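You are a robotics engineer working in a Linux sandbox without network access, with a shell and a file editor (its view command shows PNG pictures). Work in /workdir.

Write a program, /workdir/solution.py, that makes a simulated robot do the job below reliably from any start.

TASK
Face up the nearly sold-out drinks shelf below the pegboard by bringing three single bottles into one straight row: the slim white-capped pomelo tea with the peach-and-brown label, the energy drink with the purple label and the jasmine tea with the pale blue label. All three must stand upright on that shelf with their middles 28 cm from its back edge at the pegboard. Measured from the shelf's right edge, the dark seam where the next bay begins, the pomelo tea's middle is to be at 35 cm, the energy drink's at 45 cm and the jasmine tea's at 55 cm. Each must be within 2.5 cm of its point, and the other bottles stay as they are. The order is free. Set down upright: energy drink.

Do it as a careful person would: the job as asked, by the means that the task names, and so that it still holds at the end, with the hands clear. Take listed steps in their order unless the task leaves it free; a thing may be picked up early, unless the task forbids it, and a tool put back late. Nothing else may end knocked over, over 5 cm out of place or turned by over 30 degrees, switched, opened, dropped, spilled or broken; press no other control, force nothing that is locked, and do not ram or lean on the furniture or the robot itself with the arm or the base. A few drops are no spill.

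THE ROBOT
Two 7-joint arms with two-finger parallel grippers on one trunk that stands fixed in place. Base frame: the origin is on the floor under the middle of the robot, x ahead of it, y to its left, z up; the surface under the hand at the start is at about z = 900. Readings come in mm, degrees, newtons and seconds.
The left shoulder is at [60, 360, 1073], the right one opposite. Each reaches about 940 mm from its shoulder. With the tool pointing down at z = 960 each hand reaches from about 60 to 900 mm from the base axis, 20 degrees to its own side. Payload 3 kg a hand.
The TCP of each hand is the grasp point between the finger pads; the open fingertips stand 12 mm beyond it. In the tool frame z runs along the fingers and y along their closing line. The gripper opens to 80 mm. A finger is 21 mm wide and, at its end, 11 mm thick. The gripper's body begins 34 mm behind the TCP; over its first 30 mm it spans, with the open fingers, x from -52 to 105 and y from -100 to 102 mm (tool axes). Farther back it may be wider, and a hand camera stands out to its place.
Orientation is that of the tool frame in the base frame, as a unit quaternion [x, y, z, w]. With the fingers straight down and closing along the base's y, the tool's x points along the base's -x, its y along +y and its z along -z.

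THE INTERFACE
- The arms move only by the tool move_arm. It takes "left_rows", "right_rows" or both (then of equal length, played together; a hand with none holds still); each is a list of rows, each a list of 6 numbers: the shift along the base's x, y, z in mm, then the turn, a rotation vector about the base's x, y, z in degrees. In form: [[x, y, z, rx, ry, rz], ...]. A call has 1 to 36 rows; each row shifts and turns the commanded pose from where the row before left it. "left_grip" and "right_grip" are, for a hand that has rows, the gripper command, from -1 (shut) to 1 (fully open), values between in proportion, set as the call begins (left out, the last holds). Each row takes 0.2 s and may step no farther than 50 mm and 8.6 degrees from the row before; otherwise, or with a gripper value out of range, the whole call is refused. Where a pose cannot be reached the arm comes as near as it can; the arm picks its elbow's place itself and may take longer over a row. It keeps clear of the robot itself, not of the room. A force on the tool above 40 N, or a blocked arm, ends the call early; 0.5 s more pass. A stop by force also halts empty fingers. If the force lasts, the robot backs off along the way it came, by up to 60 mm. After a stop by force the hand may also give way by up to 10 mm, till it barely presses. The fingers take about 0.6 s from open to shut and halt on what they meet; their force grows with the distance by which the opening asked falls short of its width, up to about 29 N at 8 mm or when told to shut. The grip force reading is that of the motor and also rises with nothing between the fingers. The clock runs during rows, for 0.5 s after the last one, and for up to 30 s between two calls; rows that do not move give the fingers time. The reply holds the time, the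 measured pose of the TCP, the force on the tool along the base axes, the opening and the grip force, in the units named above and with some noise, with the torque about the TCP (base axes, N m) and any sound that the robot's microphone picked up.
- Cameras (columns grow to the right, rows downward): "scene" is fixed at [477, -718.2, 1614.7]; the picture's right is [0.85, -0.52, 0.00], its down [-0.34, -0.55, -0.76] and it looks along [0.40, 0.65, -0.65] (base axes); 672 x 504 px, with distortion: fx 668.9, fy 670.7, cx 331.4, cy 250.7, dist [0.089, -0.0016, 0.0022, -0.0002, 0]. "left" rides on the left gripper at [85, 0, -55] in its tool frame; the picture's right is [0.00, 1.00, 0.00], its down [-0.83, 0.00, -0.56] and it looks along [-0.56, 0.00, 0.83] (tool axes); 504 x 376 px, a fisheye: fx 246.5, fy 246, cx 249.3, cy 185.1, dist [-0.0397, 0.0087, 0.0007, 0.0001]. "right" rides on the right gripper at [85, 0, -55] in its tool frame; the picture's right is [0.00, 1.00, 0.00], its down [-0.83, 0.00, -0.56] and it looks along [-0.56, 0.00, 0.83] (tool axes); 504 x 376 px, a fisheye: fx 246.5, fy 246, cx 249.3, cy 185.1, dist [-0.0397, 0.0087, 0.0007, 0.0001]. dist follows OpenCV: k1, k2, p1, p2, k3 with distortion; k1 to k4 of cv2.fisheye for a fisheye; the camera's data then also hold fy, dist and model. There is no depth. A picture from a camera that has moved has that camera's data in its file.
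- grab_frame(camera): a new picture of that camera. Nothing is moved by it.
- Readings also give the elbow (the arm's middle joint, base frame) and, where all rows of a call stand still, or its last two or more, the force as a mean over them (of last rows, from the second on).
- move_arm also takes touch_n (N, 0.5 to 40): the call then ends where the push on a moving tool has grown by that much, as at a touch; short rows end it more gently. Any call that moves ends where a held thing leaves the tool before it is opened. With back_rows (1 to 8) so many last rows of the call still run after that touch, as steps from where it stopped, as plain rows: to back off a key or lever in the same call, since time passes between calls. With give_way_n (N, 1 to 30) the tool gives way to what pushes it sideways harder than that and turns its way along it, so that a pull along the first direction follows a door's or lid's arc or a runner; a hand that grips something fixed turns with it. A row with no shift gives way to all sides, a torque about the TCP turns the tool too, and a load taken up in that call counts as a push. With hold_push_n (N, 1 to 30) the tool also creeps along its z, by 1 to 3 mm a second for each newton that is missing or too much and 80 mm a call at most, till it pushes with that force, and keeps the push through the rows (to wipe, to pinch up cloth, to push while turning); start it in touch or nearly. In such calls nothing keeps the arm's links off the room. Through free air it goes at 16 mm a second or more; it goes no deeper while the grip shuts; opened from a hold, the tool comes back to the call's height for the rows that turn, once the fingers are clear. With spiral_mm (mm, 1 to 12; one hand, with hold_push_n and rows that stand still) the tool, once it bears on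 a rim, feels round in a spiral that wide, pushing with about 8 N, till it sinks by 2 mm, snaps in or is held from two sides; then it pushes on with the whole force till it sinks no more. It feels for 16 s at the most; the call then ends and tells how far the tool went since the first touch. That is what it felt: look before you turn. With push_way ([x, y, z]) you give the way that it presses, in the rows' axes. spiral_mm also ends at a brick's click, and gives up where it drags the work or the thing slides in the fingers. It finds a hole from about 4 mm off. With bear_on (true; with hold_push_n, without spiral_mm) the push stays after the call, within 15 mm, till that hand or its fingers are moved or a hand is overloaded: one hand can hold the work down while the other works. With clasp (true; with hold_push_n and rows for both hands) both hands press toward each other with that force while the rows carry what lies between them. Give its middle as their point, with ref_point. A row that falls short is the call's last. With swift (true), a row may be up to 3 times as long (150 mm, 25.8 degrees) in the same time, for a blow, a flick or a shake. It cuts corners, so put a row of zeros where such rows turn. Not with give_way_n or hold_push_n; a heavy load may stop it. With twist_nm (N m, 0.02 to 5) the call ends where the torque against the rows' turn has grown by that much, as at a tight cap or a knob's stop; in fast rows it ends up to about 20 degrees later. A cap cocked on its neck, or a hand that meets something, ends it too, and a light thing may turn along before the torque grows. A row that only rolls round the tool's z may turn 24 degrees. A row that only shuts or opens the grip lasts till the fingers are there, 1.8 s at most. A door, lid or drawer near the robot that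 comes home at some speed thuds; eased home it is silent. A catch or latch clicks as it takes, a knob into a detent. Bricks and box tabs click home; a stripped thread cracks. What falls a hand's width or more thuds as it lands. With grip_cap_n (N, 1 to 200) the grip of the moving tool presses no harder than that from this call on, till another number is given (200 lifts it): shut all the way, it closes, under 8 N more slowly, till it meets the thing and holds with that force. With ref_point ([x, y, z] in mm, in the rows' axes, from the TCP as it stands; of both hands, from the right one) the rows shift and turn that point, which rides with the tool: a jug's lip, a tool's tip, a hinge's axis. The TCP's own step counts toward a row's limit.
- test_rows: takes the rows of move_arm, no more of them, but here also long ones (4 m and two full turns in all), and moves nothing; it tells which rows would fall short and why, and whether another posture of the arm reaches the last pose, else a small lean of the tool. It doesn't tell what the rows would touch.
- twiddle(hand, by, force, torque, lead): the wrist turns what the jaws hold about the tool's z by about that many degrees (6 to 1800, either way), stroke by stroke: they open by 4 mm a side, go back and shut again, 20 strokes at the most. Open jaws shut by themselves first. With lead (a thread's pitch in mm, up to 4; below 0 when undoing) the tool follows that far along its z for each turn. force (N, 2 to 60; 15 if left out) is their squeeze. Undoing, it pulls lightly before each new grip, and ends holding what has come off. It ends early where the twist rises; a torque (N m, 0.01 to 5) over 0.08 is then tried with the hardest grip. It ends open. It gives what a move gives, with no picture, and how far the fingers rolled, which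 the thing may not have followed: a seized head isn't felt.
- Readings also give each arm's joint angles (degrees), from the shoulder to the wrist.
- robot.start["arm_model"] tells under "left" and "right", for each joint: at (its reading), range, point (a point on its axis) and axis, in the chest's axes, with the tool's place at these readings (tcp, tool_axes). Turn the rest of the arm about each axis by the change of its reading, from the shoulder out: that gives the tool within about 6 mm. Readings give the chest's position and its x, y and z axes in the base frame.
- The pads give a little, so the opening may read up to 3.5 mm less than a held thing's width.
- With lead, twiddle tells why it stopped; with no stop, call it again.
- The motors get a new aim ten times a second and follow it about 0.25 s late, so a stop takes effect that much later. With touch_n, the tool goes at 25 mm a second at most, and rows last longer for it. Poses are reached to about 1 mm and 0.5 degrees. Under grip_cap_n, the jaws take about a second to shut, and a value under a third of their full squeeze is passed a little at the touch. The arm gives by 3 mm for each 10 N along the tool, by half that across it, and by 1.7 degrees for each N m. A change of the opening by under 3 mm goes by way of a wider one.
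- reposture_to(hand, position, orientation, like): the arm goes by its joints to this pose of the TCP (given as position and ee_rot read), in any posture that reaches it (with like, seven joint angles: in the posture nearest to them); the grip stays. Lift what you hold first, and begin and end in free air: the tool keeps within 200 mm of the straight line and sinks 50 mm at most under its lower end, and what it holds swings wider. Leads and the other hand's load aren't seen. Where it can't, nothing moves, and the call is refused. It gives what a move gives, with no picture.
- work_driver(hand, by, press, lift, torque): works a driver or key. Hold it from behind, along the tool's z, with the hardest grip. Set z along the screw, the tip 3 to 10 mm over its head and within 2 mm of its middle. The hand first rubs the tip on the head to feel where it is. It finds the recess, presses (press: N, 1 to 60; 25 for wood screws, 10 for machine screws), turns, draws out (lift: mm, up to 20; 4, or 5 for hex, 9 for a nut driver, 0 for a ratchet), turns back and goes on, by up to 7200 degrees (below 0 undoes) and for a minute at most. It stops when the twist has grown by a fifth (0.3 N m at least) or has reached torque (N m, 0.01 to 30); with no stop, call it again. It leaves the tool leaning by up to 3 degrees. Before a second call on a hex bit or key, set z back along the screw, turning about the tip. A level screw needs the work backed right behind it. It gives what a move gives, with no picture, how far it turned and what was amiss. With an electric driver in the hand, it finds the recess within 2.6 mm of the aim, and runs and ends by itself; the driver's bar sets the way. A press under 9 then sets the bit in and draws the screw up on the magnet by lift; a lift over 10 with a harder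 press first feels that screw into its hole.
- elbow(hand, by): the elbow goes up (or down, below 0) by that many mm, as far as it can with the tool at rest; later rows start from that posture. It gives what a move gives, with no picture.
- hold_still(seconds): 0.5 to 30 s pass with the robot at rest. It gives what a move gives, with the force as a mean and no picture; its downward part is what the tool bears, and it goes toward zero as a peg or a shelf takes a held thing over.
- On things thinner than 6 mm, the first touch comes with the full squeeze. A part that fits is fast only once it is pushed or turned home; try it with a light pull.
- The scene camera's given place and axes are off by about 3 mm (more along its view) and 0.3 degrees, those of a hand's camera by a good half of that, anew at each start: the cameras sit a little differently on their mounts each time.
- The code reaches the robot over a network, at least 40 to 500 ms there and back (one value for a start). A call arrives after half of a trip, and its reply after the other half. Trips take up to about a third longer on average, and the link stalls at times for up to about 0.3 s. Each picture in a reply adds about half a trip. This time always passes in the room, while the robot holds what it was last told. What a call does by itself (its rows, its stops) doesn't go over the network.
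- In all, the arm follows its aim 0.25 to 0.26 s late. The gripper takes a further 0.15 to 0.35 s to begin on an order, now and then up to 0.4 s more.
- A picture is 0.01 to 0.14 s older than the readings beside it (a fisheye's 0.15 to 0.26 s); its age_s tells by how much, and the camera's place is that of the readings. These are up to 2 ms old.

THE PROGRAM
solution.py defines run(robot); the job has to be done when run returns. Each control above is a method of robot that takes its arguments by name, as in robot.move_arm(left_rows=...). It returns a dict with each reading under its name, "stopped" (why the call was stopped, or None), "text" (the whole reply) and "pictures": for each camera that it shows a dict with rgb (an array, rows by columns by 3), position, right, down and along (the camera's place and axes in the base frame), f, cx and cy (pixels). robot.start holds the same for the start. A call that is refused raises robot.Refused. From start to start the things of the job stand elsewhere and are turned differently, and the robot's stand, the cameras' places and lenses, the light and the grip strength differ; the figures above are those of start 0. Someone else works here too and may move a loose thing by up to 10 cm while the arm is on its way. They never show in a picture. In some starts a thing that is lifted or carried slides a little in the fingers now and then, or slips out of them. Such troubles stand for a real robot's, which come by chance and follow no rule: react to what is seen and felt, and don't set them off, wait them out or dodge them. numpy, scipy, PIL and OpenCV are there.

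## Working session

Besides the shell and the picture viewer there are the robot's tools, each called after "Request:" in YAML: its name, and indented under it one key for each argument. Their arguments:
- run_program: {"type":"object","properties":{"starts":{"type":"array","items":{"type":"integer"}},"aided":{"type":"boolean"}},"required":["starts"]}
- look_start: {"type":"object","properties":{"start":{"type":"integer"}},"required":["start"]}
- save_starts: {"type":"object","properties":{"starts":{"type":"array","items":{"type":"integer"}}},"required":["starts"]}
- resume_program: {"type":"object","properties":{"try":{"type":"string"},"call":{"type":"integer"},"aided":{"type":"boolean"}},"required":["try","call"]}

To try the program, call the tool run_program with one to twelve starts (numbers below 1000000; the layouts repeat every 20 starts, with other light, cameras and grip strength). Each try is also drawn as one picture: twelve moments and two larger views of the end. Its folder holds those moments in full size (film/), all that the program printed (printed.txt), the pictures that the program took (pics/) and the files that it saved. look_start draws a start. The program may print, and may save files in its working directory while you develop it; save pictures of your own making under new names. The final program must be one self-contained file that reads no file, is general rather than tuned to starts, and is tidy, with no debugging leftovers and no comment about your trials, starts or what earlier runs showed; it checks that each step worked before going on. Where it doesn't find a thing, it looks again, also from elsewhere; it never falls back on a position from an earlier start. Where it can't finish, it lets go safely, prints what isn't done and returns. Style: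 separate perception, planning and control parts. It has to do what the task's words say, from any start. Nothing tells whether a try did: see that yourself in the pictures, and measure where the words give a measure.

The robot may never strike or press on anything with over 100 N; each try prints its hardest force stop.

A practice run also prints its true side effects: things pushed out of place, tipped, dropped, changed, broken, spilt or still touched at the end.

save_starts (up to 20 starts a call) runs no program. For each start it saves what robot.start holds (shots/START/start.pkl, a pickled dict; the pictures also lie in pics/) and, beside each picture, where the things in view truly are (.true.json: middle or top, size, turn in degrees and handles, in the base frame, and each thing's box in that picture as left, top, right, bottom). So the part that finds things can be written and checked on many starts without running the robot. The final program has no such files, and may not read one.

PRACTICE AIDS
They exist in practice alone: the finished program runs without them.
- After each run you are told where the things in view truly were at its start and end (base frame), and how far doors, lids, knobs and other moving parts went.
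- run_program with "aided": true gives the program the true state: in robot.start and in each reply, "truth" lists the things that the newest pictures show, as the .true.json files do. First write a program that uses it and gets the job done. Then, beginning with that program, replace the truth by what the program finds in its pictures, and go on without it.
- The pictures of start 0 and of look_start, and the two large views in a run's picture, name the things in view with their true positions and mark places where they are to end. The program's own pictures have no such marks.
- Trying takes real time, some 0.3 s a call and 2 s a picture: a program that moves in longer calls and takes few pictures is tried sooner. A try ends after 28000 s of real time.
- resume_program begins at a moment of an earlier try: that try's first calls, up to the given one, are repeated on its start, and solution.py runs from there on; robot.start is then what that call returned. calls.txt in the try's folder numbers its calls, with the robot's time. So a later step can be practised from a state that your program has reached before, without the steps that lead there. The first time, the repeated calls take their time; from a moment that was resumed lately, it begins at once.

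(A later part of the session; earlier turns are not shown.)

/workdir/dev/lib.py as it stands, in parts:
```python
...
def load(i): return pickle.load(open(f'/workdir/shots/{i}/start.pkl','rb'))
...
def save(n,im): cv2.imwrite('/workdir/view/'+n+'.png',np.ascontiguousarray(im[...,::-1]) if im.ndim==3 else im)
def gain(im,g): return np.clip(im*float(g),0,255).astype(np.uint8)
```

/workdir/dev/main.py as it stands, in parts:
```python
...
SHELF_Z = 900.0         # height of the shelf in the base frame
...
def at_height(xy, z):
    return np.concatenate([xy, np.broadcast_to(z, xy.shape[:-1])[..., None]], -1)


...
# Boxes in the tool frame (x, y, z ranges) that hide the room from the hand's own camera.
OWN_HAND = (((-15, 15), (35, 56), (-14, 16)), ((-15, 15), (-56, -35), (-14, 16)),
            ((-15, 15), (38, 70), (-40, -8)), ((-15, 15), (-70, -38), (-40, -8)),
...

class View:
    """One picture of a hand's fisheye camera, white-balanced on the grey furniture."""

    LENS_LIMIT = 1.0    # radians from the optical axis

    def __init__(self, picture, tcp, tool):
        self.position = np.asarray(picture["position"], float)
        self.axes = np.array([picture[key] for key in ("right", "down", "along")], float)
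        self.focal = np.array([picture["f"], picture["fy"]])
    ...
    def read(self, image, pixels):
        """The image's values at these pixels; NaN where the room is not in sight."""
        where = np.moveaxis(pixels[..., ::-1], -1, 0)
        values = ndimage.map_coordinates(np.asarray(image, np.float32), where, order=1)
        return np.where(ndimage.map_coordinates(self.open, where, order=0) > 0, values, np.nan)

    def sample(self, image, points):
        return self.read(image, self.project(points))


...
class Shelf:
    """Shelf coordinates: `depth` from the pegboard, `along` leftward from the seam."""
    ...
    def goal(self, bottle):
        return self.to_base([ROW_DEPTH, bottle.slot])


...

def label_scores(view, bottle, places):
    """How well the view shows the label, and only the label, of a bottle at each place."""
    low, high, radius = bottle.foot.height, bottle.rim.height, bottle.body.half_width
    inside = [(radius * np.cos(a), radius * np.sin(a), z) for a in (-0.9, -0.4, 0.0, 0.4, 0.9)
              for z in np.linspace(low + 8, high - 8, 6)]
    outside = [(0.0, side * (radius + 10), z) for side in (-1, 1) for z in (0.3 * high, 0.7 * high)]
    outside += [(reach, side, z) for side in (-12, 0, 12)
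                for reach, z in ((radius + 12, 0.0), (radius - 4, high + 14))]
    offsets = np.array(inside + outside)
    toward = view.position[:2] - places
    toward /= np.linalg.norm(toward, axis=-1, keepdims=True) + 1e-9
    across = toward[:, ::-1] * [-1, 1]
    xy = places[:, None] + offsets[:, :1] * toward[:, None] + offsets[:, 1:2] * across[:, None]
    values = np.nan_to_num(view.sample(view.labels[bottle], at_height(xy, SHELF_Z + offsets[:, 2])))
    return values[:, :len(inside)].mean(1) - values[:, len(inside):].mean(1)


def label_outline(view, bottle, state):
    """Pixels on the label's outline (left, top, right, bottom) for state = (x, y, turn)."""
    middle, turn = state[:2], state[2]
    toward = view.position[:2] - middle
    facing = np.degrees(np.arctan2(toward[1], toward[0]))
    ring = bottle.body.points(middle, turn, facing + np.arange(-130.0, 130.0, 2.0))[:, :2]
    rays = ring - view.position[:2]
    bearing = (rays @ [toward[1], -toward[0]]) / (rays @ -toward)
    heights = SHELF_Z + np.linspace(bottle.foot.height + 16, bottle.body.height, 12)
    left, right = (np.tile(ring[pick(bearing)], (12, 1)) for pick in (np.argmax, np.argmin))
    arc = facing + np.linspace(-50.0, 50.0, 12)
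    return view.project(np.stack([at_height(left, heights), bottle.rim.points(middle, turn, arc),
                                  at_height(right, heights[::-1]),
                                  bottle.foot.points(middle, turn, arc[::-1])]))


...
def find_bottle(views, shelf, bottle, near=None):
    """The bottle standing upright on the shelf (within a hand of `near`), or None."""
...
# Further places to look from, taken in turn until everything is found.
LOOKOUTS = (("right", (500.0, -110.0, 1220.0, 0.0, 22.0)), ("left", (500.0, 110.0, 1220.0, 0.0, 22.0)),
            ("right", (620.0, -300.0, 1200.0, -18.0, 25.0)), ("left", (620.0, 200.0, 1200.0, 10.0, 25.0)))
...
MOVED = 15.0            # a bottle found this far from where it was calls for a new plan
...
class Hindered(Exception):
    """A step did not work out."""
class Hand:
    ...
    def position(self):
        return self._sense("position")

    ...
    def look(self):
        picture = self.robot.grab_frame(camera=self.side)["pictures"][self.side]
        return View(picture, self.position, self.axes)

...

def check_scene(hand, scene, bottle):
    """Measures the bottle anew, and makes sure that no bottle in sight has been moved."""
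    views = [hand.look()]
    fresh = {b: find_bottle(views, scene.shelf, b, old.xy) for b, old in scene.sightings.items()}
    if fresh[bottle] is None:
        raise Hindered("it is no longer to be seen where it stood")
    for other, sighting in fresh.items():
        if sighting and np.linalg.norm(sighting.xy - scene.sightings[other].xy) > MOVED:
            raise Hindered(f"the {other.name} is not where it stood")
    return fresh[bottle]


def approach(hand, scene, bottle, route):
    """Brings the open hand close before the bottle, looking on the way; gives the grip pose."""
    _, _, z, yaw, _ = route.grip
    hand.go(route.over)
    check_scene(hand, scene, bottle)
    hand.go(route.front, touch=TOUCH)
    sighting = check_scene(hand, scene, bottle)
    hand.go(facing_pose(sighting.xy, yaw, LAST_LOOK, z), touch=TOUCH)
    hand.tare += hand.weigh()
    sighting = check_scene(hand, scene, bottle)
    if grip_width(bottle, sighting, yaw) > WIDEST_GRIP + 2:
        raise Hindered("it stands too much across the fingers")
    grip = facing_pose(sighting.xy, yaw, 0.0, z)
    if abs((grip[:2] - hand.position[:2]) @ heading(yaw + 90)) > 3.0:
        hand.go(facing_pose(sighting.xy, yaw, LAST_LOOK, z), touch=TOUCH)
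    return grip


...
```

Request:
run_program:
  starts: [3,5,7,8]
  aided: true

```text
start 3: the program ran to its end; ended at 373 s after 121 calls; force stops 0; side effects: none; picture: runs/006_start3/film.png
truly, at the start (base frame, mm): pomelo tea bottle middle [837.0, -249.0, 987.0], turned -86.0 degrees; drinks counter top [568.0, 40.0, 900.0], turned -90.0 degrees; energy drink bottle middle [825.0, 29.0, 989.0], turned -85.0 degrees; jasmine tea bottle middle [797.0, 243.0, 999.0], turned 165.0 degrees; bottle cap middle [797.0, 243.0, 1093.0], turned 166.0 degrees; bottle cap middle [745.0, 425.0, 1096.0], turned -80.0 degrees; bottle cap middle [744.0, -403.0, 1090.0], turned -93.0 degrees; price ticket middle [570.0, 310.0, 875.0], turned -90.0 degrees; mint water bottle middle [745.0, 425.0, 1001.0], turned -80.0 degrees; bottle cap middle [824.0, 428.0, 1096.0], turned -110.0 degrees; clear ticket flap middle [533.0, 45.0, 897.0], turned to -0.0 degrees (shut 0.0, open 105.0); bottle cap middle [825.0, 29.0, 1073.0], turned -85.0 degrees; bottle cap middle [740.0, 512.0, 1096.0], turned -95.0 degrees; dust cup middle [825.0, 29.0, 1056.0], turned -85.0 degrees; bottle cap middle [815.0, -397.0, 1090.0], turned -90.0 degrees; price ticket middle [570.0, 27.0, 875.0], turned -90.0 degrees
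truly, at the end (base frame, mm): pomelo tea bottle middle [669.0, -208.0, 987.0], turned -83.0 degrees; drinks counter top [568.0, 40.0, 900.0], turned -90.0 degrees; energy drink bottle middle [669.0, -109.0, 989.0], turned -109.0 degrees; jasmine tea bottle middle [671.0, -10.0, 999.0], turned 140.0 degrees; bottle cap middle [669.0, -208.0, 1070.0], turned -83.0 degrees; bottle cap middle [744.0, -403.0, 1090.0], turned -93.0 degrees; bottle cap middle [745.0, 425.0, 1096.0], turned -80.0 degrees; green power key middle [645.0, 596.0, 1220.0], slid to -0.0 (shut 0.0, open 4.0); bottle cap middle [742.0, -502.0, 1090.0], turned -92.0 degrees; bottle cap middle [669.0, -109.0, 1073.0], turned -109.0 degrees; dust cup middle [669.0, -109.0, 1056.0], turned -109.0 degrees; bottle cap middle [740.0, 512.0, 1096.0], turned -95.0 degrees; green tea bottle middle [744.0, -403.0, 997.0], turned -93.0 degrees; bottle cap middle [815.0, -397.0, 1090.0], turned -90.0 degrees; price ticket middle [570.0, 310.0, 875.0], turned -90.0 degrees; mint water bottle middle [745.0, 425.0, 1001.0], turned -80.0 degrees
truly, parts that move: clear ticket flap turns from 0 (shut) to 105 (open) degrees: -0 at the start, -0 to -0 on the way, -0 at the end; green power key slides from 0 (shut) to 4 (open) mm: -0 at the start, -0 to -0 on the way, -0 at the end
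energy drink: it has slipped; looking again
done: the pomelo tea stands 1 mm from its point
done: the energy drink stands 3 mm from its point
done: the jasmine tea stands 1 mm from its point

start 5: the program ran to its end; ended at 266 s after 98 calls; force stops 0; side effects: none; picture: runs/006_start5/film.png
truly, at the start (base frame, mm): pomelo tea bottle middle [837.0, -299.0, 987.0], turned -86.0 degrees; drinks counter top [568.0, -10.0, 900.0], turned -90.0 degrees; energy drink bottle middle [825.0, -22.0, 989.0], turned -85.0 degrees; jasmine tea bottle middle [771.0, 238.0, 999.0], turned 112.0 degrees; bottle cap middle [771.0, 238.0, 1093.0], turned 112.0 degrees; bottle cap middle [744.0, -453.0, 1090.0], turned -93.0 degrees; bottle cap middle [837.0, -299.0, 1070.0], turned -86.0 degrees; bottle cap middle [745.0, 375.0, 1096.0], turned -80.0 degrees; price ticket middle [570.0, -288.0, 875.0], turned -90.0 degrees; bottle cap middle [815.0, -447.0, 1090.0], turned -90.0 degrees; green tea bottle middle [744.0, -453.0, 997.0], turned -93.0 degrees; price ticket middle [570.0, 260.0, 875.0], turned -90.0 degrees; clear ticket flap middle [533.0, -5.0, 897.0], turned to -0.0 degrees (shut 0.0, open 105.0); bottle cap middle [742.0, -552.0, 1090.0], turned -92.0 degrees; bottle cap middle [740.0, 462.0, 1096.0], turned -95.0 degrees; bottle cap middle [825.0, -22.0, 1073.0], turned -85.0 degrees
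truly, at the end (base frame, mm): pomelo tea bottle middle [668.0, -264.0, 987.0], turned -83.0 degrees; drinks counter top [568.0, -10.0, 900.0], turned -90.0 degrees; energy drink bottle middle [673.0, -156.0, 989.0], turned -109.0 degrees; jasmine tea bottle middle [670.0, -59.0, 999.0], turned 78.0 degrees; bottle cap middle [668.0, -264.0, 1070.0], turned -83.0 degrees; green power key middle [645.0, 546.0, 1220.0], slid to -0.0 (shut 0.0, open 4.0); bottle cap middle [745.0, 375.0, 1096.0], turned -80.0 degrees; bottle cap middle [673.0, -156.0, 1073.0], turned -109.0 degrees; bottle cap middle [744.0, -453.0, 1090.0], turned -93.0 degrees; dust cup middle [673.0, -156.0, 1056.0], turned -109.0 degrees; bottle cap middle [740.0, 462.0, 1096.0], turned -95.0 degrees; mint water bottle middle [745.0, 375.0, 1001.0], turned -80.0 degrees; bottle cap middle [742.0, -552.0, 1090.0], turned -92.0 degrees; bottle cap middle [824.0, 378.0, 1096.0], turned -110.0 degrees; bottle cap middle [670.0, -59.0, 1093.0], turned 78.0 degrees; price ticket middle [570.0, -288.0, 875.0], turned -90.0 degrees
truly, parts that move: clear ticket flap turns from 0 (shut) to 105 (open) degrees: -0 at the start, -0 to -0 on the way, -0 at the end; green power key slides from 0 (shut) to 4 (open) mm: -0 at the start, -0 to -0 on the way, -0 at the end
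done: the pomelo tea stands 7 mm from its point
done: the energy drink stands 2 mm from its point
done: the jasmine tea stands 2 mm from its point

start 7: the program ran to its end; ended at 264 s after 100 calls; force stops 0; side effects: none; picture: runs/006_start7/film.png
truly, at the start (base frame, mm): pomelo tea bottle middle [837.0, -299.0, 987.0], turned -86.0 degrees; drinks counter top [568.0, -10.0, 900.0], turned -90.0 degrees; energy drink bottle middle [825.0, -22.0, 989.0], turned -85.0 degrees; jasmine tea bottle middle [766.0, 252.0, 999.0], turned 38.0 degrees; bottle cap middle [766.0, 252.0, 1093.0], turned 38.0 degrees; clear ticket flap middle [533.0, -5.0, 897.0], turned to -0.0 degrees (shut 0.0, open 105.0); price ticket middle [570.0, -23.0, 875.0], turned -90.0 degrees; bottle cap middle [825.0, -22.0, 1073.0], turned -85.0 degrees; dust cup middle [825.0, -22.0, 1056.0], turned -85.0 degrees; price ticket middle [570.0, 260.0, 875.0], turned -90.0 degrees; bottle cap middle [745.0, 375.0, 1096.0], turned -80.0 degrees; price ticket middle [570.0, -288.0, 875.0], turned -90.0 degrees; bottle cap middle [837.0, -299.0, 1070.0], turned -86.0 degrees; mint water bottle middle [745.0, 375.0, 1001.0], turned -80.0 degrees; bottle cap middle [815.0, -447.0, 1090.0], turned -90.0 degrees; green tea bottle middle [744.0, -453.0, 997.0], turned -93.0 degrees
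truly, at the end (base frame, mm): pomelo tea bottle middle [668.0, -257.0, 987.0], turned -84.0 degrees; drinks counter top [568.0, -10.0, 900.0], turned -90.0 degrees; energy drink bottle middle [671.0, -159.0, 989.0], turned -109.0 degrees; jasmine tea bottle middle [668.0, -56.0, 999.0], turned 6.0 degrees; bottle cap middle [668.0, -257.0, 1070.0], turned -84.0 degrees; green power key middle [645.0, 546.0, 1220.0], slid to -0.0 (shut 0.0, open 4.0); bottle cap middle [745.0, 375.0, 1096.0], turned -80.0 degrees; bottle cap middle [671.0, -159.0, 1073.0], turned -109.0 degrees; dust cup middle [671.0, -159.0, 1056.0], turned -109.0 degrees; bottle cap middle [744.0, -453.0, 1090.0], turned -93.0 degrees; bottle cap middle [740.0, 462.0, 1096.0], turned -95.0 degrees; mint water bottle middle [745.0, 375.0, 1001.0], turned -80.0 degrees; bottle cap middle [742.0, -552.0, 1090.0], turned -92.0 degrees; bottle cap middle [824.0, 378.0, 1096.0], turned -110.0 degrees; bottle cap middle [668.0, -56.0, 1093.0], turned 6.0 degrees; price ticket middle [570.0, -288.0, 875.0], turned -90.0 degrees
truly, parts that move: clear ticket flap turns from 0 (shut) to 105 (open) degrees: -0 at the start, -0 to -0 on the way, -0 at the end; green power key slides from 0 (shut) to 4 (open) mm: -0 at the start, -0 to -0 on the way, -0 at the end
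done: the pomelo tea stands 1 mm from its point
done: the energy drink stands 1 mm from its point
done: the jasmine tea stands 6 mm from its point

start 8: the program ran to its end; ended at 466 s after 166 calls; force stops 0; side effects: none; picture: runs/006_start8/film.png
truly, at the start (base frame, mm): pomelo tea bottle middle [837.0, -299.0, 987.0], turned -86.0 degrees; drinks counter top [568.0, -10.0, 900.0], turned -90.0 degrees; energy drink bottle middle [825.0, -21.0, 989.0], turned -85.0 degrees; jasmine tea bottle middle [769.0, 252.0, 999.0], turned 175.0 degrees; bottle cap middle [769.0, 252.0, 1093.0], turned 175.0 degrees; bottle cap middle [745.0, 375.0, 1096.0], turned -80.0 degrees; bottle cap middle [824.0, 378.0, 1096.0], turned -110.0 degrees; bottle cap middle [744.0, -453.0, 1090.0], turned -93.0 degrees; bottle cap middle [740.0, 462.0, 1096.0], turned -95.0 degrees; mint water bottle middle [745.0, 375.0, 1001.0], turned -80.0 degrees; price ticket middle [570.0, -288.0, 875.0], turned -90.0 degrees; bottle cap middle [820.0, 465.0, 1096.0], turned -75.0 degrees; bottle cap middle [825.0, -21.0, 1073.0], turned -85.0 degrees; bottle cap middle [904.0, 382.0, 1096.0], turned -60.0 degrees; bottle cap middle [837.0, -299.0, 1070.0], turned -86.0 degrees; dust cup middle [825.0, -21.0, 1056.0], turned -85.0 degrees
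truly, at the end (base frame, mm): pomelo tea bottle middle [668.0, -256.0, 987.0], turned -97.0 degrees; drinks counter top [568.0, -10.0, 900.0], turned -90.0 degrees; energy drink bottle middle [673.0, -159.0, 989.0], turned -108.0 degrees; jasmine tea bottle middle [670.0, -58.0, 999.0], turned 149.0 degrees; bottle cap middle [668.0, -256.0, 1070.0], turned -97.0 degrees; green power key middle [645.0, 546.0, 1220.0], slid to -0.0 (shut 0.0, open 4.0); bottle cap middle [745.0, 375.0, 1096.0], turned -80.0 degrees; bottle cap middle [673.0, -159.0, 1073.0], turned -108.0 degrees; bottle cap middle [744.0, -453.0, 1090.0], turned -93.0 degrees; dust cup middle [673.0, -159.0, 1056.0], turned -108.0 degrees; bottle cap middle [740.0, 462.0, 1096.0], turned -95.0 degrees; mint water bottle middle [745.0, 375.0, 1001.0], turned -80.0 degrees; bottle cap middle [742.0, -552.0, 1090.0], turned -92.0 degrees; bottle cap middle [824.0, 378.0, 1096.0], turned -110.0 degrees; bottle cap middle [670.0, -58.0, 1093.0], turned 149.0 degrees; price ticket middle [570.0, -288.0, 875.0], turned -90.0 degrees
truly, parts that move: green power key slides from 0 (shut) to 4 (open) mm: -0 at the start, -0 to -0 on the way, -0 at the end; clear ticket flap turns from 0 (shut) to 105 (open) degrees: -0 at the start, -0 to -0 on the way, -0 at the end
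pomelo tea: the right hand did not reach its aim (stopped in row 4 (right hand): the force on the tool changed by as much as was asked; the commanded pose now lies on the row's line, as far along as the tool got); looking again
pomelo tea: the energy drink is not where it stood; looking again
pomelo tea: the energy drink is not where it stood; looking again
jasmine tea: the left hand did not reach its aim (stopped in row 3 (left hand): the force on the tool changed by as much as was asked; the commanded pose now lies on the row's line, as far along as the tool got); looking again
NOT DONE: the pomelo tea stands 103 mm from its point
done: the energy drink stands 1 mm from its point
done: the jasmine tea stands 3 mm from its point
```

```bash
cd /workdir/dev; cat > lg.py <<'E'
import sys,pickle,numpy as np
np.set_printoptions(precision=0,suppress=True,linewidth=220)
N={'pomelo tea bottle':'P','energy drink bottle':'E','jasmine tea bottle':'J'}
def events(d):
    L=pickle.load(open(d+'/log.pkl','rb'));T={};st=None
    for i,(tag,k,o) in enumerate(L):
        if 'left_position' in o: st=o
        ch=''
        for t in o.get('truth') or []:
            if t['name'] in N:
                n=N[t['name']];v=np.array([*t['centre'],t['yaw'],t['tilt']])
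                if n not in T or np.abs(T[n]-v).max()>1.5: ch+=f' {n}{v}'
                T[n]=v
        yield i,tag,k,o,st,dict(T),ch
if __name__=='__main__':
    full=len(sys.argv)>2;lo,hi=(int(sys.argv[2]),int(sys.argv[3])) if full else (0,0)
    for i,tag,k,o,st,T,ch in events(sys.argv[1]):
        if tag=='plan':
            r=k['route'];print(i,'PLAN',k['bottle'],k['side'],'pick',r[2],'so %.0f draw %.0f'%(np.linalg.norm(r[1]-r[2]),np.linalg.norm(r[4]-r[3])),'place',r[6,3:4],{a[0]:(b[0],round(b[1]),round(float(b[2]),2)) for a,b in k['seen'].items()});continue
        h=k.get('camera') or k.get('hand') or ('left' if 'left_rows' in k else 'right' if 'right_rows' in k else None)
        if h: side=h
        if (full and lo<=i<=hi) or (not full and (o.get('stopped') and 'let_go' not in tag or 'reposture' in tag and i>8)) or (not full and ch and 'grab' in tag and i>12):
            s=f"{i} {tag.replace('move_arm:step<','').replace('<transfer','')[:34]} {st['time_s']}"
            if 'grab' not in tag and i: s+=f" {side[0]} {np.array(o[side+'_position'])} F{o.get(side+'_mean force',o[side+'_wrist_force'])} g{o[side+'_finger_gap']} q{np.array(o[side+'_joint angles'])} {(o['stopped'] or '')[:18]}"
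            print(s,ch)
E
python3 lg.py ../runs/006_start8; python3 lg.py ../runs/006_start8 15 45
```

```text
16 PLAN pomelo tea right pick [ 834. -294.  995.  -19.    0.] so 150 draw 0 place [-17.] {'p': (array([ 840., -296.]), 88, 0.93), 'e': (array([826., -16.]), 89, 0.9), 'j': (array([768., 257.]), 0, 0.86)}
28 go<carry 73.3 r [ 781. -282. 1014.] F[-0.5, 0.8, -4.1] g58.7 q[   5.   25.    7.  114. -143.   57.  -26.] stopped in row 4 (  P[ 792. -285. 1006.  -97.    2.]
43 PLAN pomelo tea right pick [ 784. -279.  995.  -19.    0.] so 150 draw 0 place [-17.] {'p': (array([ 790., -281.]), 85, 0.81), 'e': (array([826., -15.]), 23, 0.91), 'j': (array([768., 257.]), 90, 0.86)}
55 PLAN pomelo tea right pick [ 784. -279.  995.  -19.    0.] so 150 draw 0 place [-17.] {'p': (array([ 790., -281.]), 84, 0.84), 'e': (array([826., -15.]), 23, 0.89), 'j': (array([769., 257.]), 0, 0.86)}
67 PLAN pomelo tea right pick [ 784. -279.  995.  -19.    0.] so 150 draw 0 place [-17.] {'p': (array([ 790., -281.]), 89, 0.8), 'e': (array([826., -16.]), 88, 0.9), 'j': (array([768., 257.]), 0, 0.86)}
95 PLAN energy drink right pick [820. -16. 994.  -1.   0.] so 150 draw 0 place [-25.] {'p': (array([ 666., -254.]), 75, 0.92), 'e': (array([826., -16.]), 88, 0.9), 'j': (array([768., 257.]), 90, 0.87)}
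123 PLAN jasmine tea left pick [ 763.  255. 1002.   23.    0.] so 150 draw 0 place [-9.] {'p': (array([ 720., -167.]), 30, 0.66), 'e': (array([ 673., -156.]), 38, 0.81), 'j': (array([769., 257.]), 0, 0.87)}
135 go<carry 366.1 l [ 760.  237. 1023.] F[1.4, -0.2, 0.3] g62.2 q[   4.   24.   15.  116. -134.   63.  -32.] stopped in row 3 (  J[763. 239. 999. 174.   0.]
146 PLAN jasmine tea left pick [ 757.  242. 1002.   17.    0.] so 150 draw 0 place [-9.] {'p': (array([ 720., -167.]), 33, 0.65), 'e': (array([ 671., -156.]), 55, 0.86), 'j': (array([763., 244.]), 90, 0.87)}
15 go<rest<survey 27.6 r [ 500. -340. 1216.] F[0.01, -0.23, -0.05] g80.1 q[  2. -43.   0. 155. -88.  22. -83.]  
16 PLAN pomelo tea right pick [ 834. -294.  995.  -19.    0.] so 150 draw 0 place [-17.] {'p': (array([ 840., -296.]), 88, 0.93), 'e': (array([826., -16.]), 89, 0.9), 'j': (array([768., 257.]), 0, 0.86)}
17 go<approach 44.5 r [ 692. -245. 1180.] F[-0.18, -0.26, 0.0] g80.1 q[   4.   -3.   10.  122. -108.   33.  -59.]  
18 grab_frame:look<check_scene<approa 44.5 
19 go<approach 53.6 r [ 691. -247.  996.] F[-0.07, -0.25, -0.11] g80.1 q[   8.   17.   11.  130. -138.   66.  -24.]  
20 grab_frame:look<check_scene<approa 53.6 
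21 go<approach 59.1 r [ 772. -275.  995.] F[0.0, 0.04, -0.39] g80.1 q[   5.   26.    8.  115. -143.   59.  -25.]  
22 hold_still:weigh<approach 60.2 r [ 772. -274.  995.] F[0.08, 0.01, 0.07] g80.1 q[   5.   26.    8.  115. -143.   59.  -25.]  
23 grab_frame:look<check_scene<approa 60.2 
24 go<carry 64.5 r [ 830. -296.  994.] F[-0.29, 0.11, 0.07] g80.1 q[   4.   34.    7.  103. -144.   54.  -28.]  
25 move_arm:set_fingers<carry 66.7 r [ 830. -296.  994.] F[-0.01, -0.36, 0.12] g63.0 q[   4.   34.    7.  103. -144.   54.  -28.]  
26 go<carry 69.1 r [ 832. -294. 1014.] F[-0.12, -0.06, -4.65] g63.0 q[   4.   32.    7.  102. -143.   52.  -29.]   P[ 839. -296. 1007.  -86.    0.]
27 hold_still:weigh<carry 70.2 r [ 832. -294. 1014.] F[0.08, 0.04, -4.61] g63.0 q[   4.   32.    7.  102. -143.   52.  -29.]  
28 go<carry 73.3 r [ 781. -282. 1014.] F[-0.5, 0.8, -4.1] g58.7 q[   5.   25.    7.  114. -143.   57.  -26.] stopped in row 4 (  P[ 792. -285. 1006.  -97.    2.]
29 hold_still:weigh<let_go 74.4 r [ 781. -282. 1014.] F[0.2, -0.15, -4.54] g58.7 q[   5.   25.    7.  114. -143.   57.  -26.]  
30 let_go 77.4 r [ 780. -282.  996.] F[0.1, -0.7, -3.5] g58.7 q[   6.   27.    7.  114. -144.   58.  -25.] stopped in row 12   P[ 792. -285.  988.  -97.    2.]
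31 hold_still:weigh<let_go 78.6 r [ 780. -282.  996.] F[0.18, -0.1, -4.03] g58.7 q[   6.   27.    7.  114. -144.   58.  -25.]  
32 let_go 80.0 r [ 780. -282.  996.] F[-0.18, -0.18, -1.46] g58.7 q[   6.   27.    7.  114. -144.   58.  -24.]  
33 hold_still:weigh<let_go 81.1 r [ 780. -282.  996.] F[-0.45, 0.17, -0.86] g58.7 q[   6.   27.    7.  114. -144.   58.  -24.]  
34 move_arm:set_fingers<let_go 83.1 r [ 779. -282.  995.] F[-0.16, 0.23, 0.01] g79.9 q[   6.   27.    7.  114. -144.   58.  -25.]   P[ 788. -284.  987.  -97.    0.]
35 let_go 85.9 r [ 709. -259.  996.] F[-0.1, 0.01, 0.09] g79.9 q[   8.   18.    9.  128. -140.   64.  -23.]  
36 go<rest 88.7 r [ 708. -258. 1180.] F[0.13, -0.38, 0.14] g79.9 q[   5.   -1.    7.  120. -111.   31.  -58.]  
37 go<rest 91.9 r [ 500. -340. 1214.] F[-0.08, 0.17, 0.13] g79.9 q[  2. -43.   0. 155. -89.  22. -82.]  
38 grab_frame:look<survey 91.9 
39 grab_frame:look<survey 91.9 
40 go<survey 95.6 r [ 501. -110. 1221.] F[0.16, 0.01, 0.02] g79.9 q[ 14. -31.  15. 143. -80.  22. -82.]  
41 grab_frame:look<survey 95.6 
42 go<rest<survey 99.0 r [ 500. -340. 1214.] F[-0.17, 0.37, -0.26] g79.9 q[  2. -43.   0. 155. -88.  22. -83.]  
43 PLAN pomelo tea right pick [ 784. -279.  995.  -19.    0.] so 150 draw 0 place [-17.] {'p': (array([ 790., -281.]), 85, 0.81), 'e': (array([826., -15.]), 23, 0.91), 'j': (array([768., 257.]), 90, 0.86)}
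44 go<approach 112.8 r [ 642. -232. 1181.] F[0.18, 0.15, -0.05] g79.9 q[   4.  -11.   12.  130. -106.   34.  -58.]  
45 grab_frame:look<check_scene<approa 112.8 
55 PLAN pomelo tea right pick [ 784. -279.  995.  -19.    0.] so 150 draw 0 place [-17.] {'p': (array([ 790., -281.]), 84, 0.84), 'e': (array([826., -15.]), 23, 0.89), 'j': (array([769., 257.]), 0, 0.86)}
67 PLAN pomelo tea right pick [ 784. -279.  995.  -19.    0.] so 150 draw 0 place [-17.] {'p': (array([ 790., -281.]), 89, 0.8), 'e': (array([826., -16.]), 88, 0.9), 'j': (array([768., 257.]), 0, 0.86)}
95 PLAN energy drink right pick [820. -16. 994.  -1.   0.] so 150 draw 0 place [-25.] {'p': (array([ 666., -254.]), 75, 0.92), 'e': (array([826., -16.]), 88, 0.9), 'j': (array([768., 257.]), 90, 0.87)}
123 PLAN jasmine tea left pick [ 763.  255. 1002.   23.    0.] so 150 draw 0 place [-9.] {'p': (array([ 720., -167.]), 30, 0.66), 'e': (array([ 673., -156.]), 38, 0.81), 'j': (array([769., 257.]), 0, 0.87)}
146 PLAN jasmine tea left pick [ 757.  242. 1002.   17.    0.] so 150 draw 0 place [-9.] {'p': (array([ 720., -167.]), 33, 0.65), 'e': (array([ 671., -156.]), 55, 0.86), 'j': (array([763., 244.]), 90, 0.87)}
```

View /workdir/runs/006_start8/film.png

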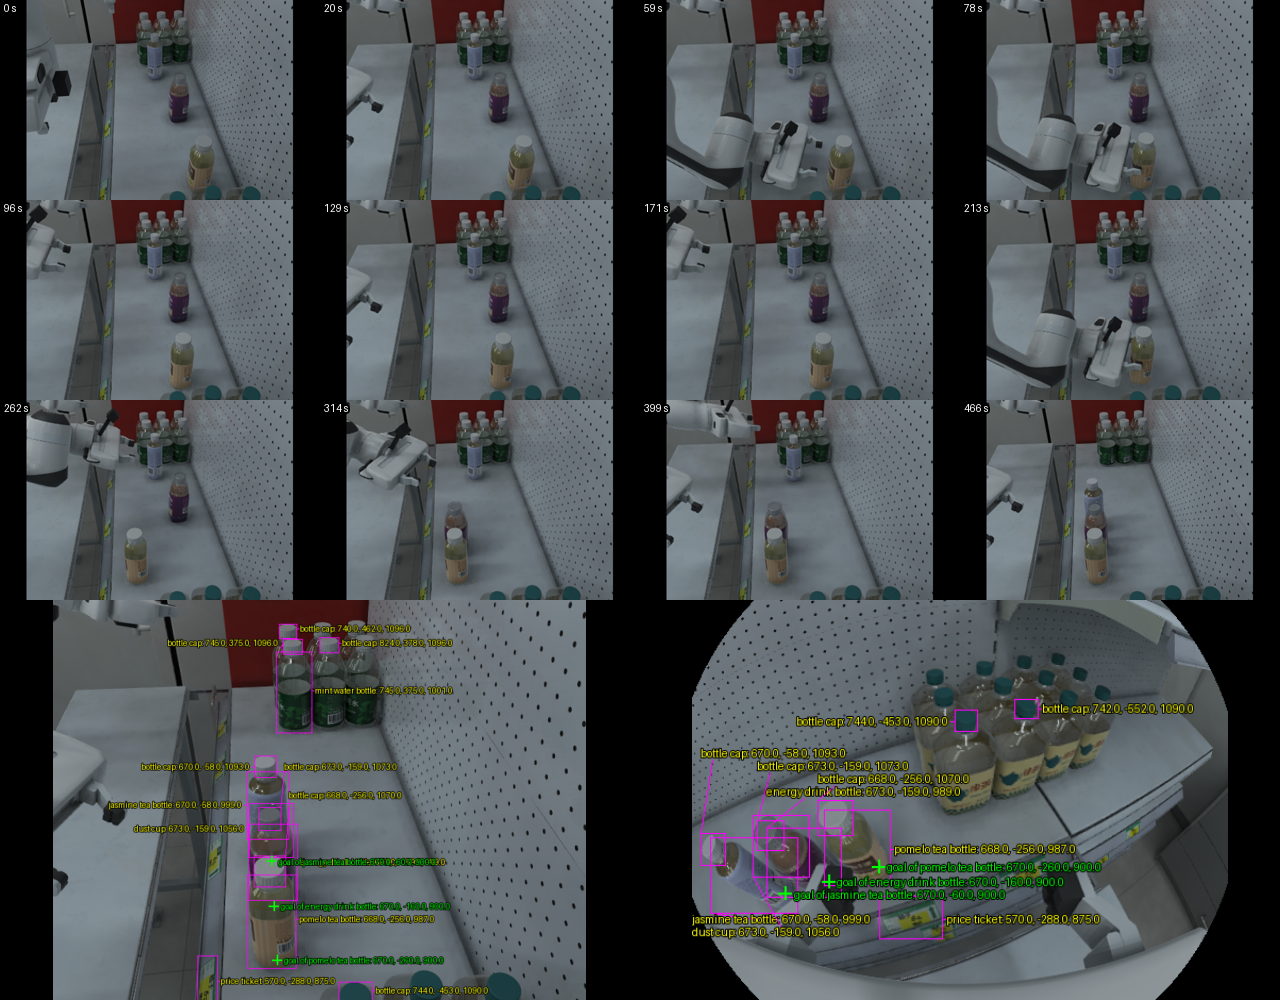

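```bash
cd /workdir/dev; cat > fr.py <<'E'
from lg import *
from lib import *
import main as S
KB=dict(zip('PEJ',S.BOTTLES))
def mk(c,p,st): return S.View(p,np.array(st[c+'_position']),Rot.from_quat(st[c+'_ee_rot']).as_matrix())
def shots(d):
    for i,tag,k,o,st,T,ch in events(d):
        if tag.startswith('grab'): c=k['camera'];yield i,tag,c,o['pictures'][c],st,T
if __name__=='__main__':
    want=[int(x) for x in sys.argv[2].split(',')];tiles=[]
    for i,tag,c,p,st,T in shots(sys.argv[1]):
        if i in want:
            v=mk(c,p,st);m=np.dstack([v.labels[b]*255 for b in S.BOTTLES]);m[v.open==0]=70
            tiles.append(np.vstack([gain(p['rgb'],1.4),m.astype(np.uint8)]))
    while len(tiles)%3: tiles.append(tiles[0]*0)
    save('a',np.vstack([np.hstack(tiles[i:i+3]) for i in range(0,len(tiles),3)]))
E
python3 fr.py ../runs/006_start8 118,119,121,45,47,165
```

```text
(no output)
```

View /workdir/view/a.png

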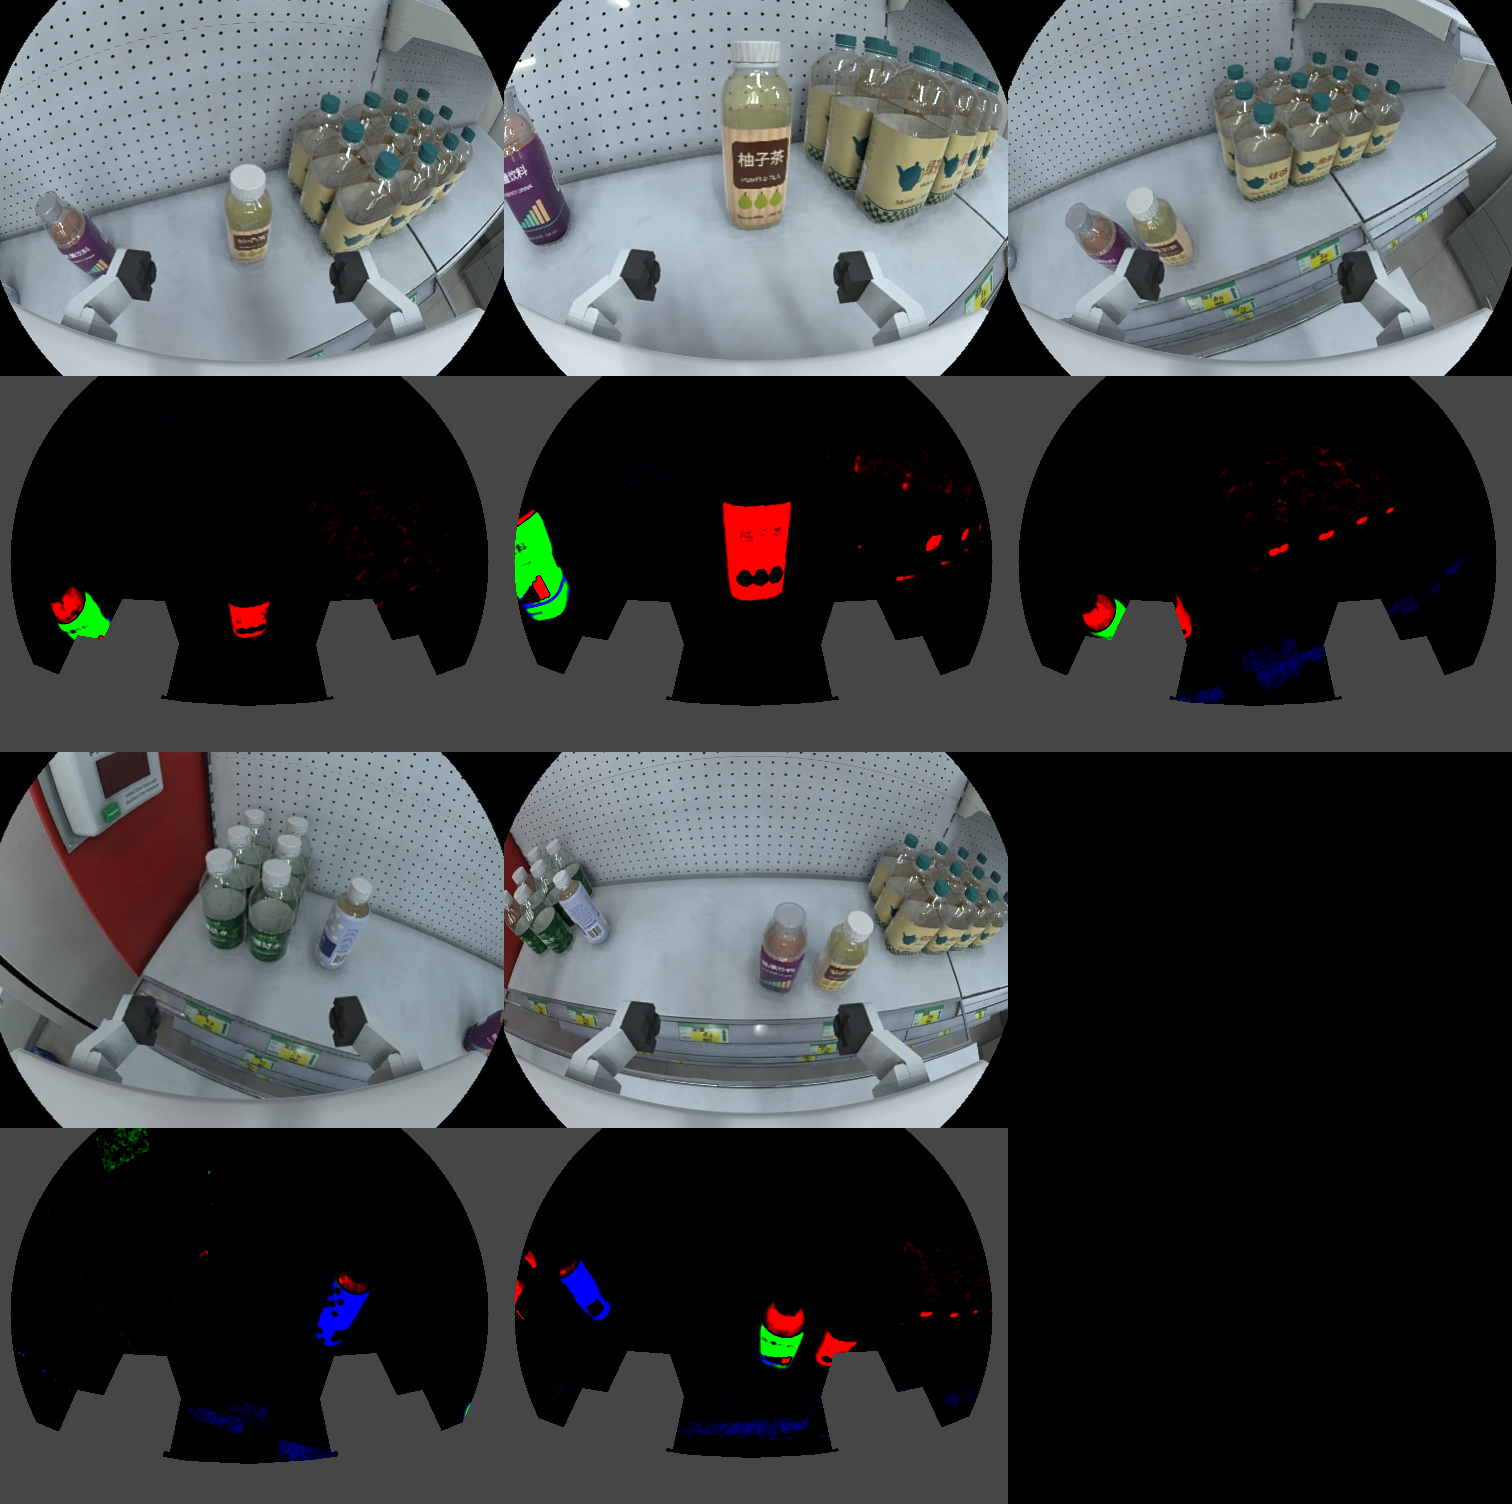

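```bash
cd /workdir/dev; python3 - <<'E'
s=open('main.py').read()
a=s.index("OWN_HAND = (");b=s.index("class View")
s=s[:a]+'''OWN_HAND = (((-11, 11), (38, 54), (-14, 12)), ((-11, 11), (-54, -38), (-14, 12)),
            ((-13, 13), (40, 68), (-40, -10)), ((-13, 13), (-68, -40), (-40, -10)),
            ((-30, 22), (-110, 110), (-60, -33)))


'''+s[b:]
a=s.index("def label_scores");b=s.index("def label_outline")
s=s[:a]+'''def label_scores(view, bottle, places):
    """How well the view shows the label, and only the label, of a bottle at each place."""
    low, high, radius = bottle.foot.height, bottle.rim.height, bottle.body.half_width
    toward = view.position[:2] - places[:, None]
    toward /= np.linalg.norm(toward, axis=-1, keepdims=True) + 1e-9

    def share(image, probes):
        """Probes are given from the axis: toward the camera, across, and up."""
        reach, side, height = np.array(probes).T
        xy = places[:, None] + reach[:, None] * toward + side[:, None] * toward[..., ::-1] * [-1, 1]
        return np.nan_to_num(view.sample(image, at_height(xy, SHELF_Z + height))).mean(1)

    on = [(radius * np.cos(a), radius * np.sin(a), z) for a in (-0.9, -0.4, 0.0, 0.4, 0.9)
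          for z in np.linspace(low + 8, high - 8, 6)]
    beside = [(0.0, side * (radius + 10), z) for side in (-1, 1) for z in (0.3 * high, 0.7 * high)]
    above = [(radius - 4, side, high + 14) for side in (-12, 0, 12)]
    before = [(radius + 14, side, 0.0) for side in (-12, 0, 12)]
    label = view.labels[bottle]
    # A patch of colour with another label right below it is the drink in that other bottle.
    others = np.max([image for b, image in view.labels.items() if b is not bottle], 0)
    return share(label, on) - share(label, beside + above + before) - share(others, before)


'''+s[b:]
a=s.index("def check_scene");b=s.index("def approach")
s=s[:a]+'''def check_scene(hand, scene, bottle):
    """Measures the bottle anew, and makes sure that no bottle in sight has been moved."""
    view = hand.look()
    for other, old in scene.sightings.items():
        if other is not bottle and label_scores(view, other, old.xy[None])[0] < 0.3:
            new = find_bottle([view], scene.shelf, other, old.xy)
            if new and np.linalg.norm(new.xy - old.xy) > 2 * MOVED:
                raise Hindered(f"the {other.name} has been moved")
    new = find_bottle([view], scene.shelf, bottle, scene.sightings[bottle].xy)
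    if new is None or np.linalg.norm(new.xy - scene.sightings[bottle].xy) > MOVED:
        raise Hindered("it is not where it stood")
    return new


'''+s[b:]
s=s.replace("(500.0, -110.0, 1220.0, 0.0, 22.0)","(500.0, -110.0, 1215.0, 0.0, 27.0)").replace("(500.0, 110.0, 1220.0, 0.0, 22.0)","(500.0, 110.0, 1215.0, 0.0, 27.0)")
open('main.py','w').write(s)
E
cat > ev.py <<'E'
from fr import *
import glob,collections
np.set_printoptions(precision=1)
E=collections.defaultdict(list)
for d in sorted(sum([glob.glob(a) for a in sys.argv[1:]],[])):
    L=pickle.load(open(d+'/log.pkl','rb'));pl=[k for t,k,o in L if t=='plan'][0];sh=S.Shelf(pl['corner'],pl['yaw'])
    top=[t for t in L[0][2]['truth'] if t['name']=='drinks counter'][0]['top'];ts=S.Shelf(np.array([round((top[0]-568)/50)*50+950.,top[1]-600]),0.)
    for b in S.BOTTLES: E['goal',''].append([*(sh.goal(b)-ts.goal(b)),0,0])
    V=[];plans={i:k for i,(t,k,o) in enumerate(L) if t=='plan'}
    def flush(T,i):
        for k,b in KB.items():
            s=S.find_bottle(V,sh,b)
            if s is None: print(d,i,'survey miss',k,len(V));continue
            e=s.xy-T[k][:2];E[k,'survey'].append([*e,(s.turn-T[k][3]+45)%90-45 if k!='J' else 0,s.support*100])
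            if np.linalg.norm(e)>9: print(d,i,'survey',k,e,s.support)
        V.clear()
    for i,tag,c,p,st,T in shots(d):
        v=mk(c,p,st)
        if 'survey' in tag: V.append(v);Tl=T;il=i;n=0;continue
        if V: flush(Tl,il)
        name=plans[max(j for j in plans if j<i)]['bottle']
        for k,b in KB.items():
            c0=T[k][:2];s=S.find_bottle([v],sh,b,c0+[5,-4]) if b.name==name or S.label_scores(v,b,c0[None])[0]<0.3 else None
            if b.name!=name:
                if s and np.linalg.norm(s.xy-c0)>30: print(d,i,'false move',k,s)
                continue
            if s is None: print(d,i,'miss',k);continue
            u=c0-v.position[:2];u/=np.linalg.norm(u);e=s.xy-c0;E[k,n].append([e@u,e@[-u[1],u[0]],(s.turn-T[k][3]+45)%90-45 if k!='J' else 0,s.support*100])
        n+=1
    if V: flush(Tl,il)
for k,v in sorted(E.items(),key=str): v=np.array(v);print(k,len(v),'mean',v.mean(0),'min',v.min(0),'max',v.max(0))
E
python3 ev.py '../runs/006_*'; python3 lg.py ../runs/006_start3 | cut -c1-200
```

```text
('E', 'survey') 21 mean [ 1.5  3.4  2.1 86.9] min [ -1.8   0.2 -24.2  78.6] max [ 3.2  6.3 37.7 93.5]
('E', 0) 5 mean [  1.5  -1.  -34.7  87. ] min [ -0.1  -1.9 -37.8  83.5] max [  3.5   0.5 -30.   89.6]
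('E', 1) 5 mean [ 1.5  1.6  9.1 95. ] min [ 0.1  0.9  3.9 89.5] max [ 3.5  2.7 12.6 99.4]
('E', 2) 5 mean [ 0.5  0.7 20.2 81.5] min [-1.6 -0.9 -2.3 79.2] max [ 2.8  2.7 39.2 85.4]
('J', 'survey') 21 mean [ 0.8  3.3  0.  87.1] min [-0.8  0.5  0.  84.1] max [ 2.7  5.3  0.  92.7]
('J', 0) 5 mean [ 2.   2.2  0.  89.6] min [ 1.  -0.   0.  86.7] max [ 3.2  3.8  0.  95.2]
('J', 1) 5 mean [ 3.   1.5  0.  89.8] min [ 1.2 -0.8  0.  81.2] max [ 5.6  2.9  0.  93.8]
('J', 2) 5 mean [ 2.1  1.3  0.  90.5] min [ 0.3 -0.9  0.  83.3] max [ 4.2  2.6  0.  96.4]
('P', 'survey') 21 mean [ 1.6  1.9  0.2 83.7] min [ -0.7  -0.  -39.9  65.3] max [ 4.7  4.8 27.5 93.8]
('P', 0) 7 mean [-0.2  2.1 -9.2 86.5] min [ -1.   -0.1 -13.2  84.4] max [ 2.   3.5 -4.9 87.9]
('P', 1) 7 mean [ 2.5  1.1 -4.4 97.5] min [ 1.7 -0.8 -5.7 94.7] max [  4.7   2.   -3.1 100. ]
('P', 2) 5 mean [ 0.   0.5 -6.3 86.4] min [-1.4 -1.4 -8.6 81.2] max [ 1.8  1.6 -2.  90.4]
('goal', '') 12 mean [1.  2.6 0.  0. ] min [-2.5  1.   0.   0. ] max [3.1 3.7 0.  0. ]
16 PLAN pomelo tea right pick [ 836. -246.  995.  -18.    0.] so 150 draw 0 place [-16.] {'p': (array([ 842., -248.]), 3, 0.91), 'e': (array([828.,  32.]), 3, 0.9), 'j': (array([798., 246.]), 0, 0.85)
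44 PLAN energy drink right pick [822.  32. 994.   0.   0.] so 150 draw 0 place [-24.] {'p': (array([ 672., -207.]), 76, 0.9), 'e': (array([828.,  32.]), 2, 0.9), 'j': (array([798., 246.]), 0, 0.86)}
66 PLAN energy drink right pick [824.  32. 994.   0.   0.] so 150 draw 0 place [-24.] {'p': (array([ 672., -208.]), 25, 0.88), 'e': (array([830.,  32.]), 3, 0.9), 'j': (array([798., 246.]), 90, 0.85)}
96 PLAN jasmine tea left pick [ 793.  244. 1002.   18.    0.] so 150 draw 0 place [-8.] {'p': (array([ 672., -208.]), 21, 0.83), 'e': (array([ 675., -106.]), 60, 0.64), 'j': (array([798., 246.]), 0, 0
```

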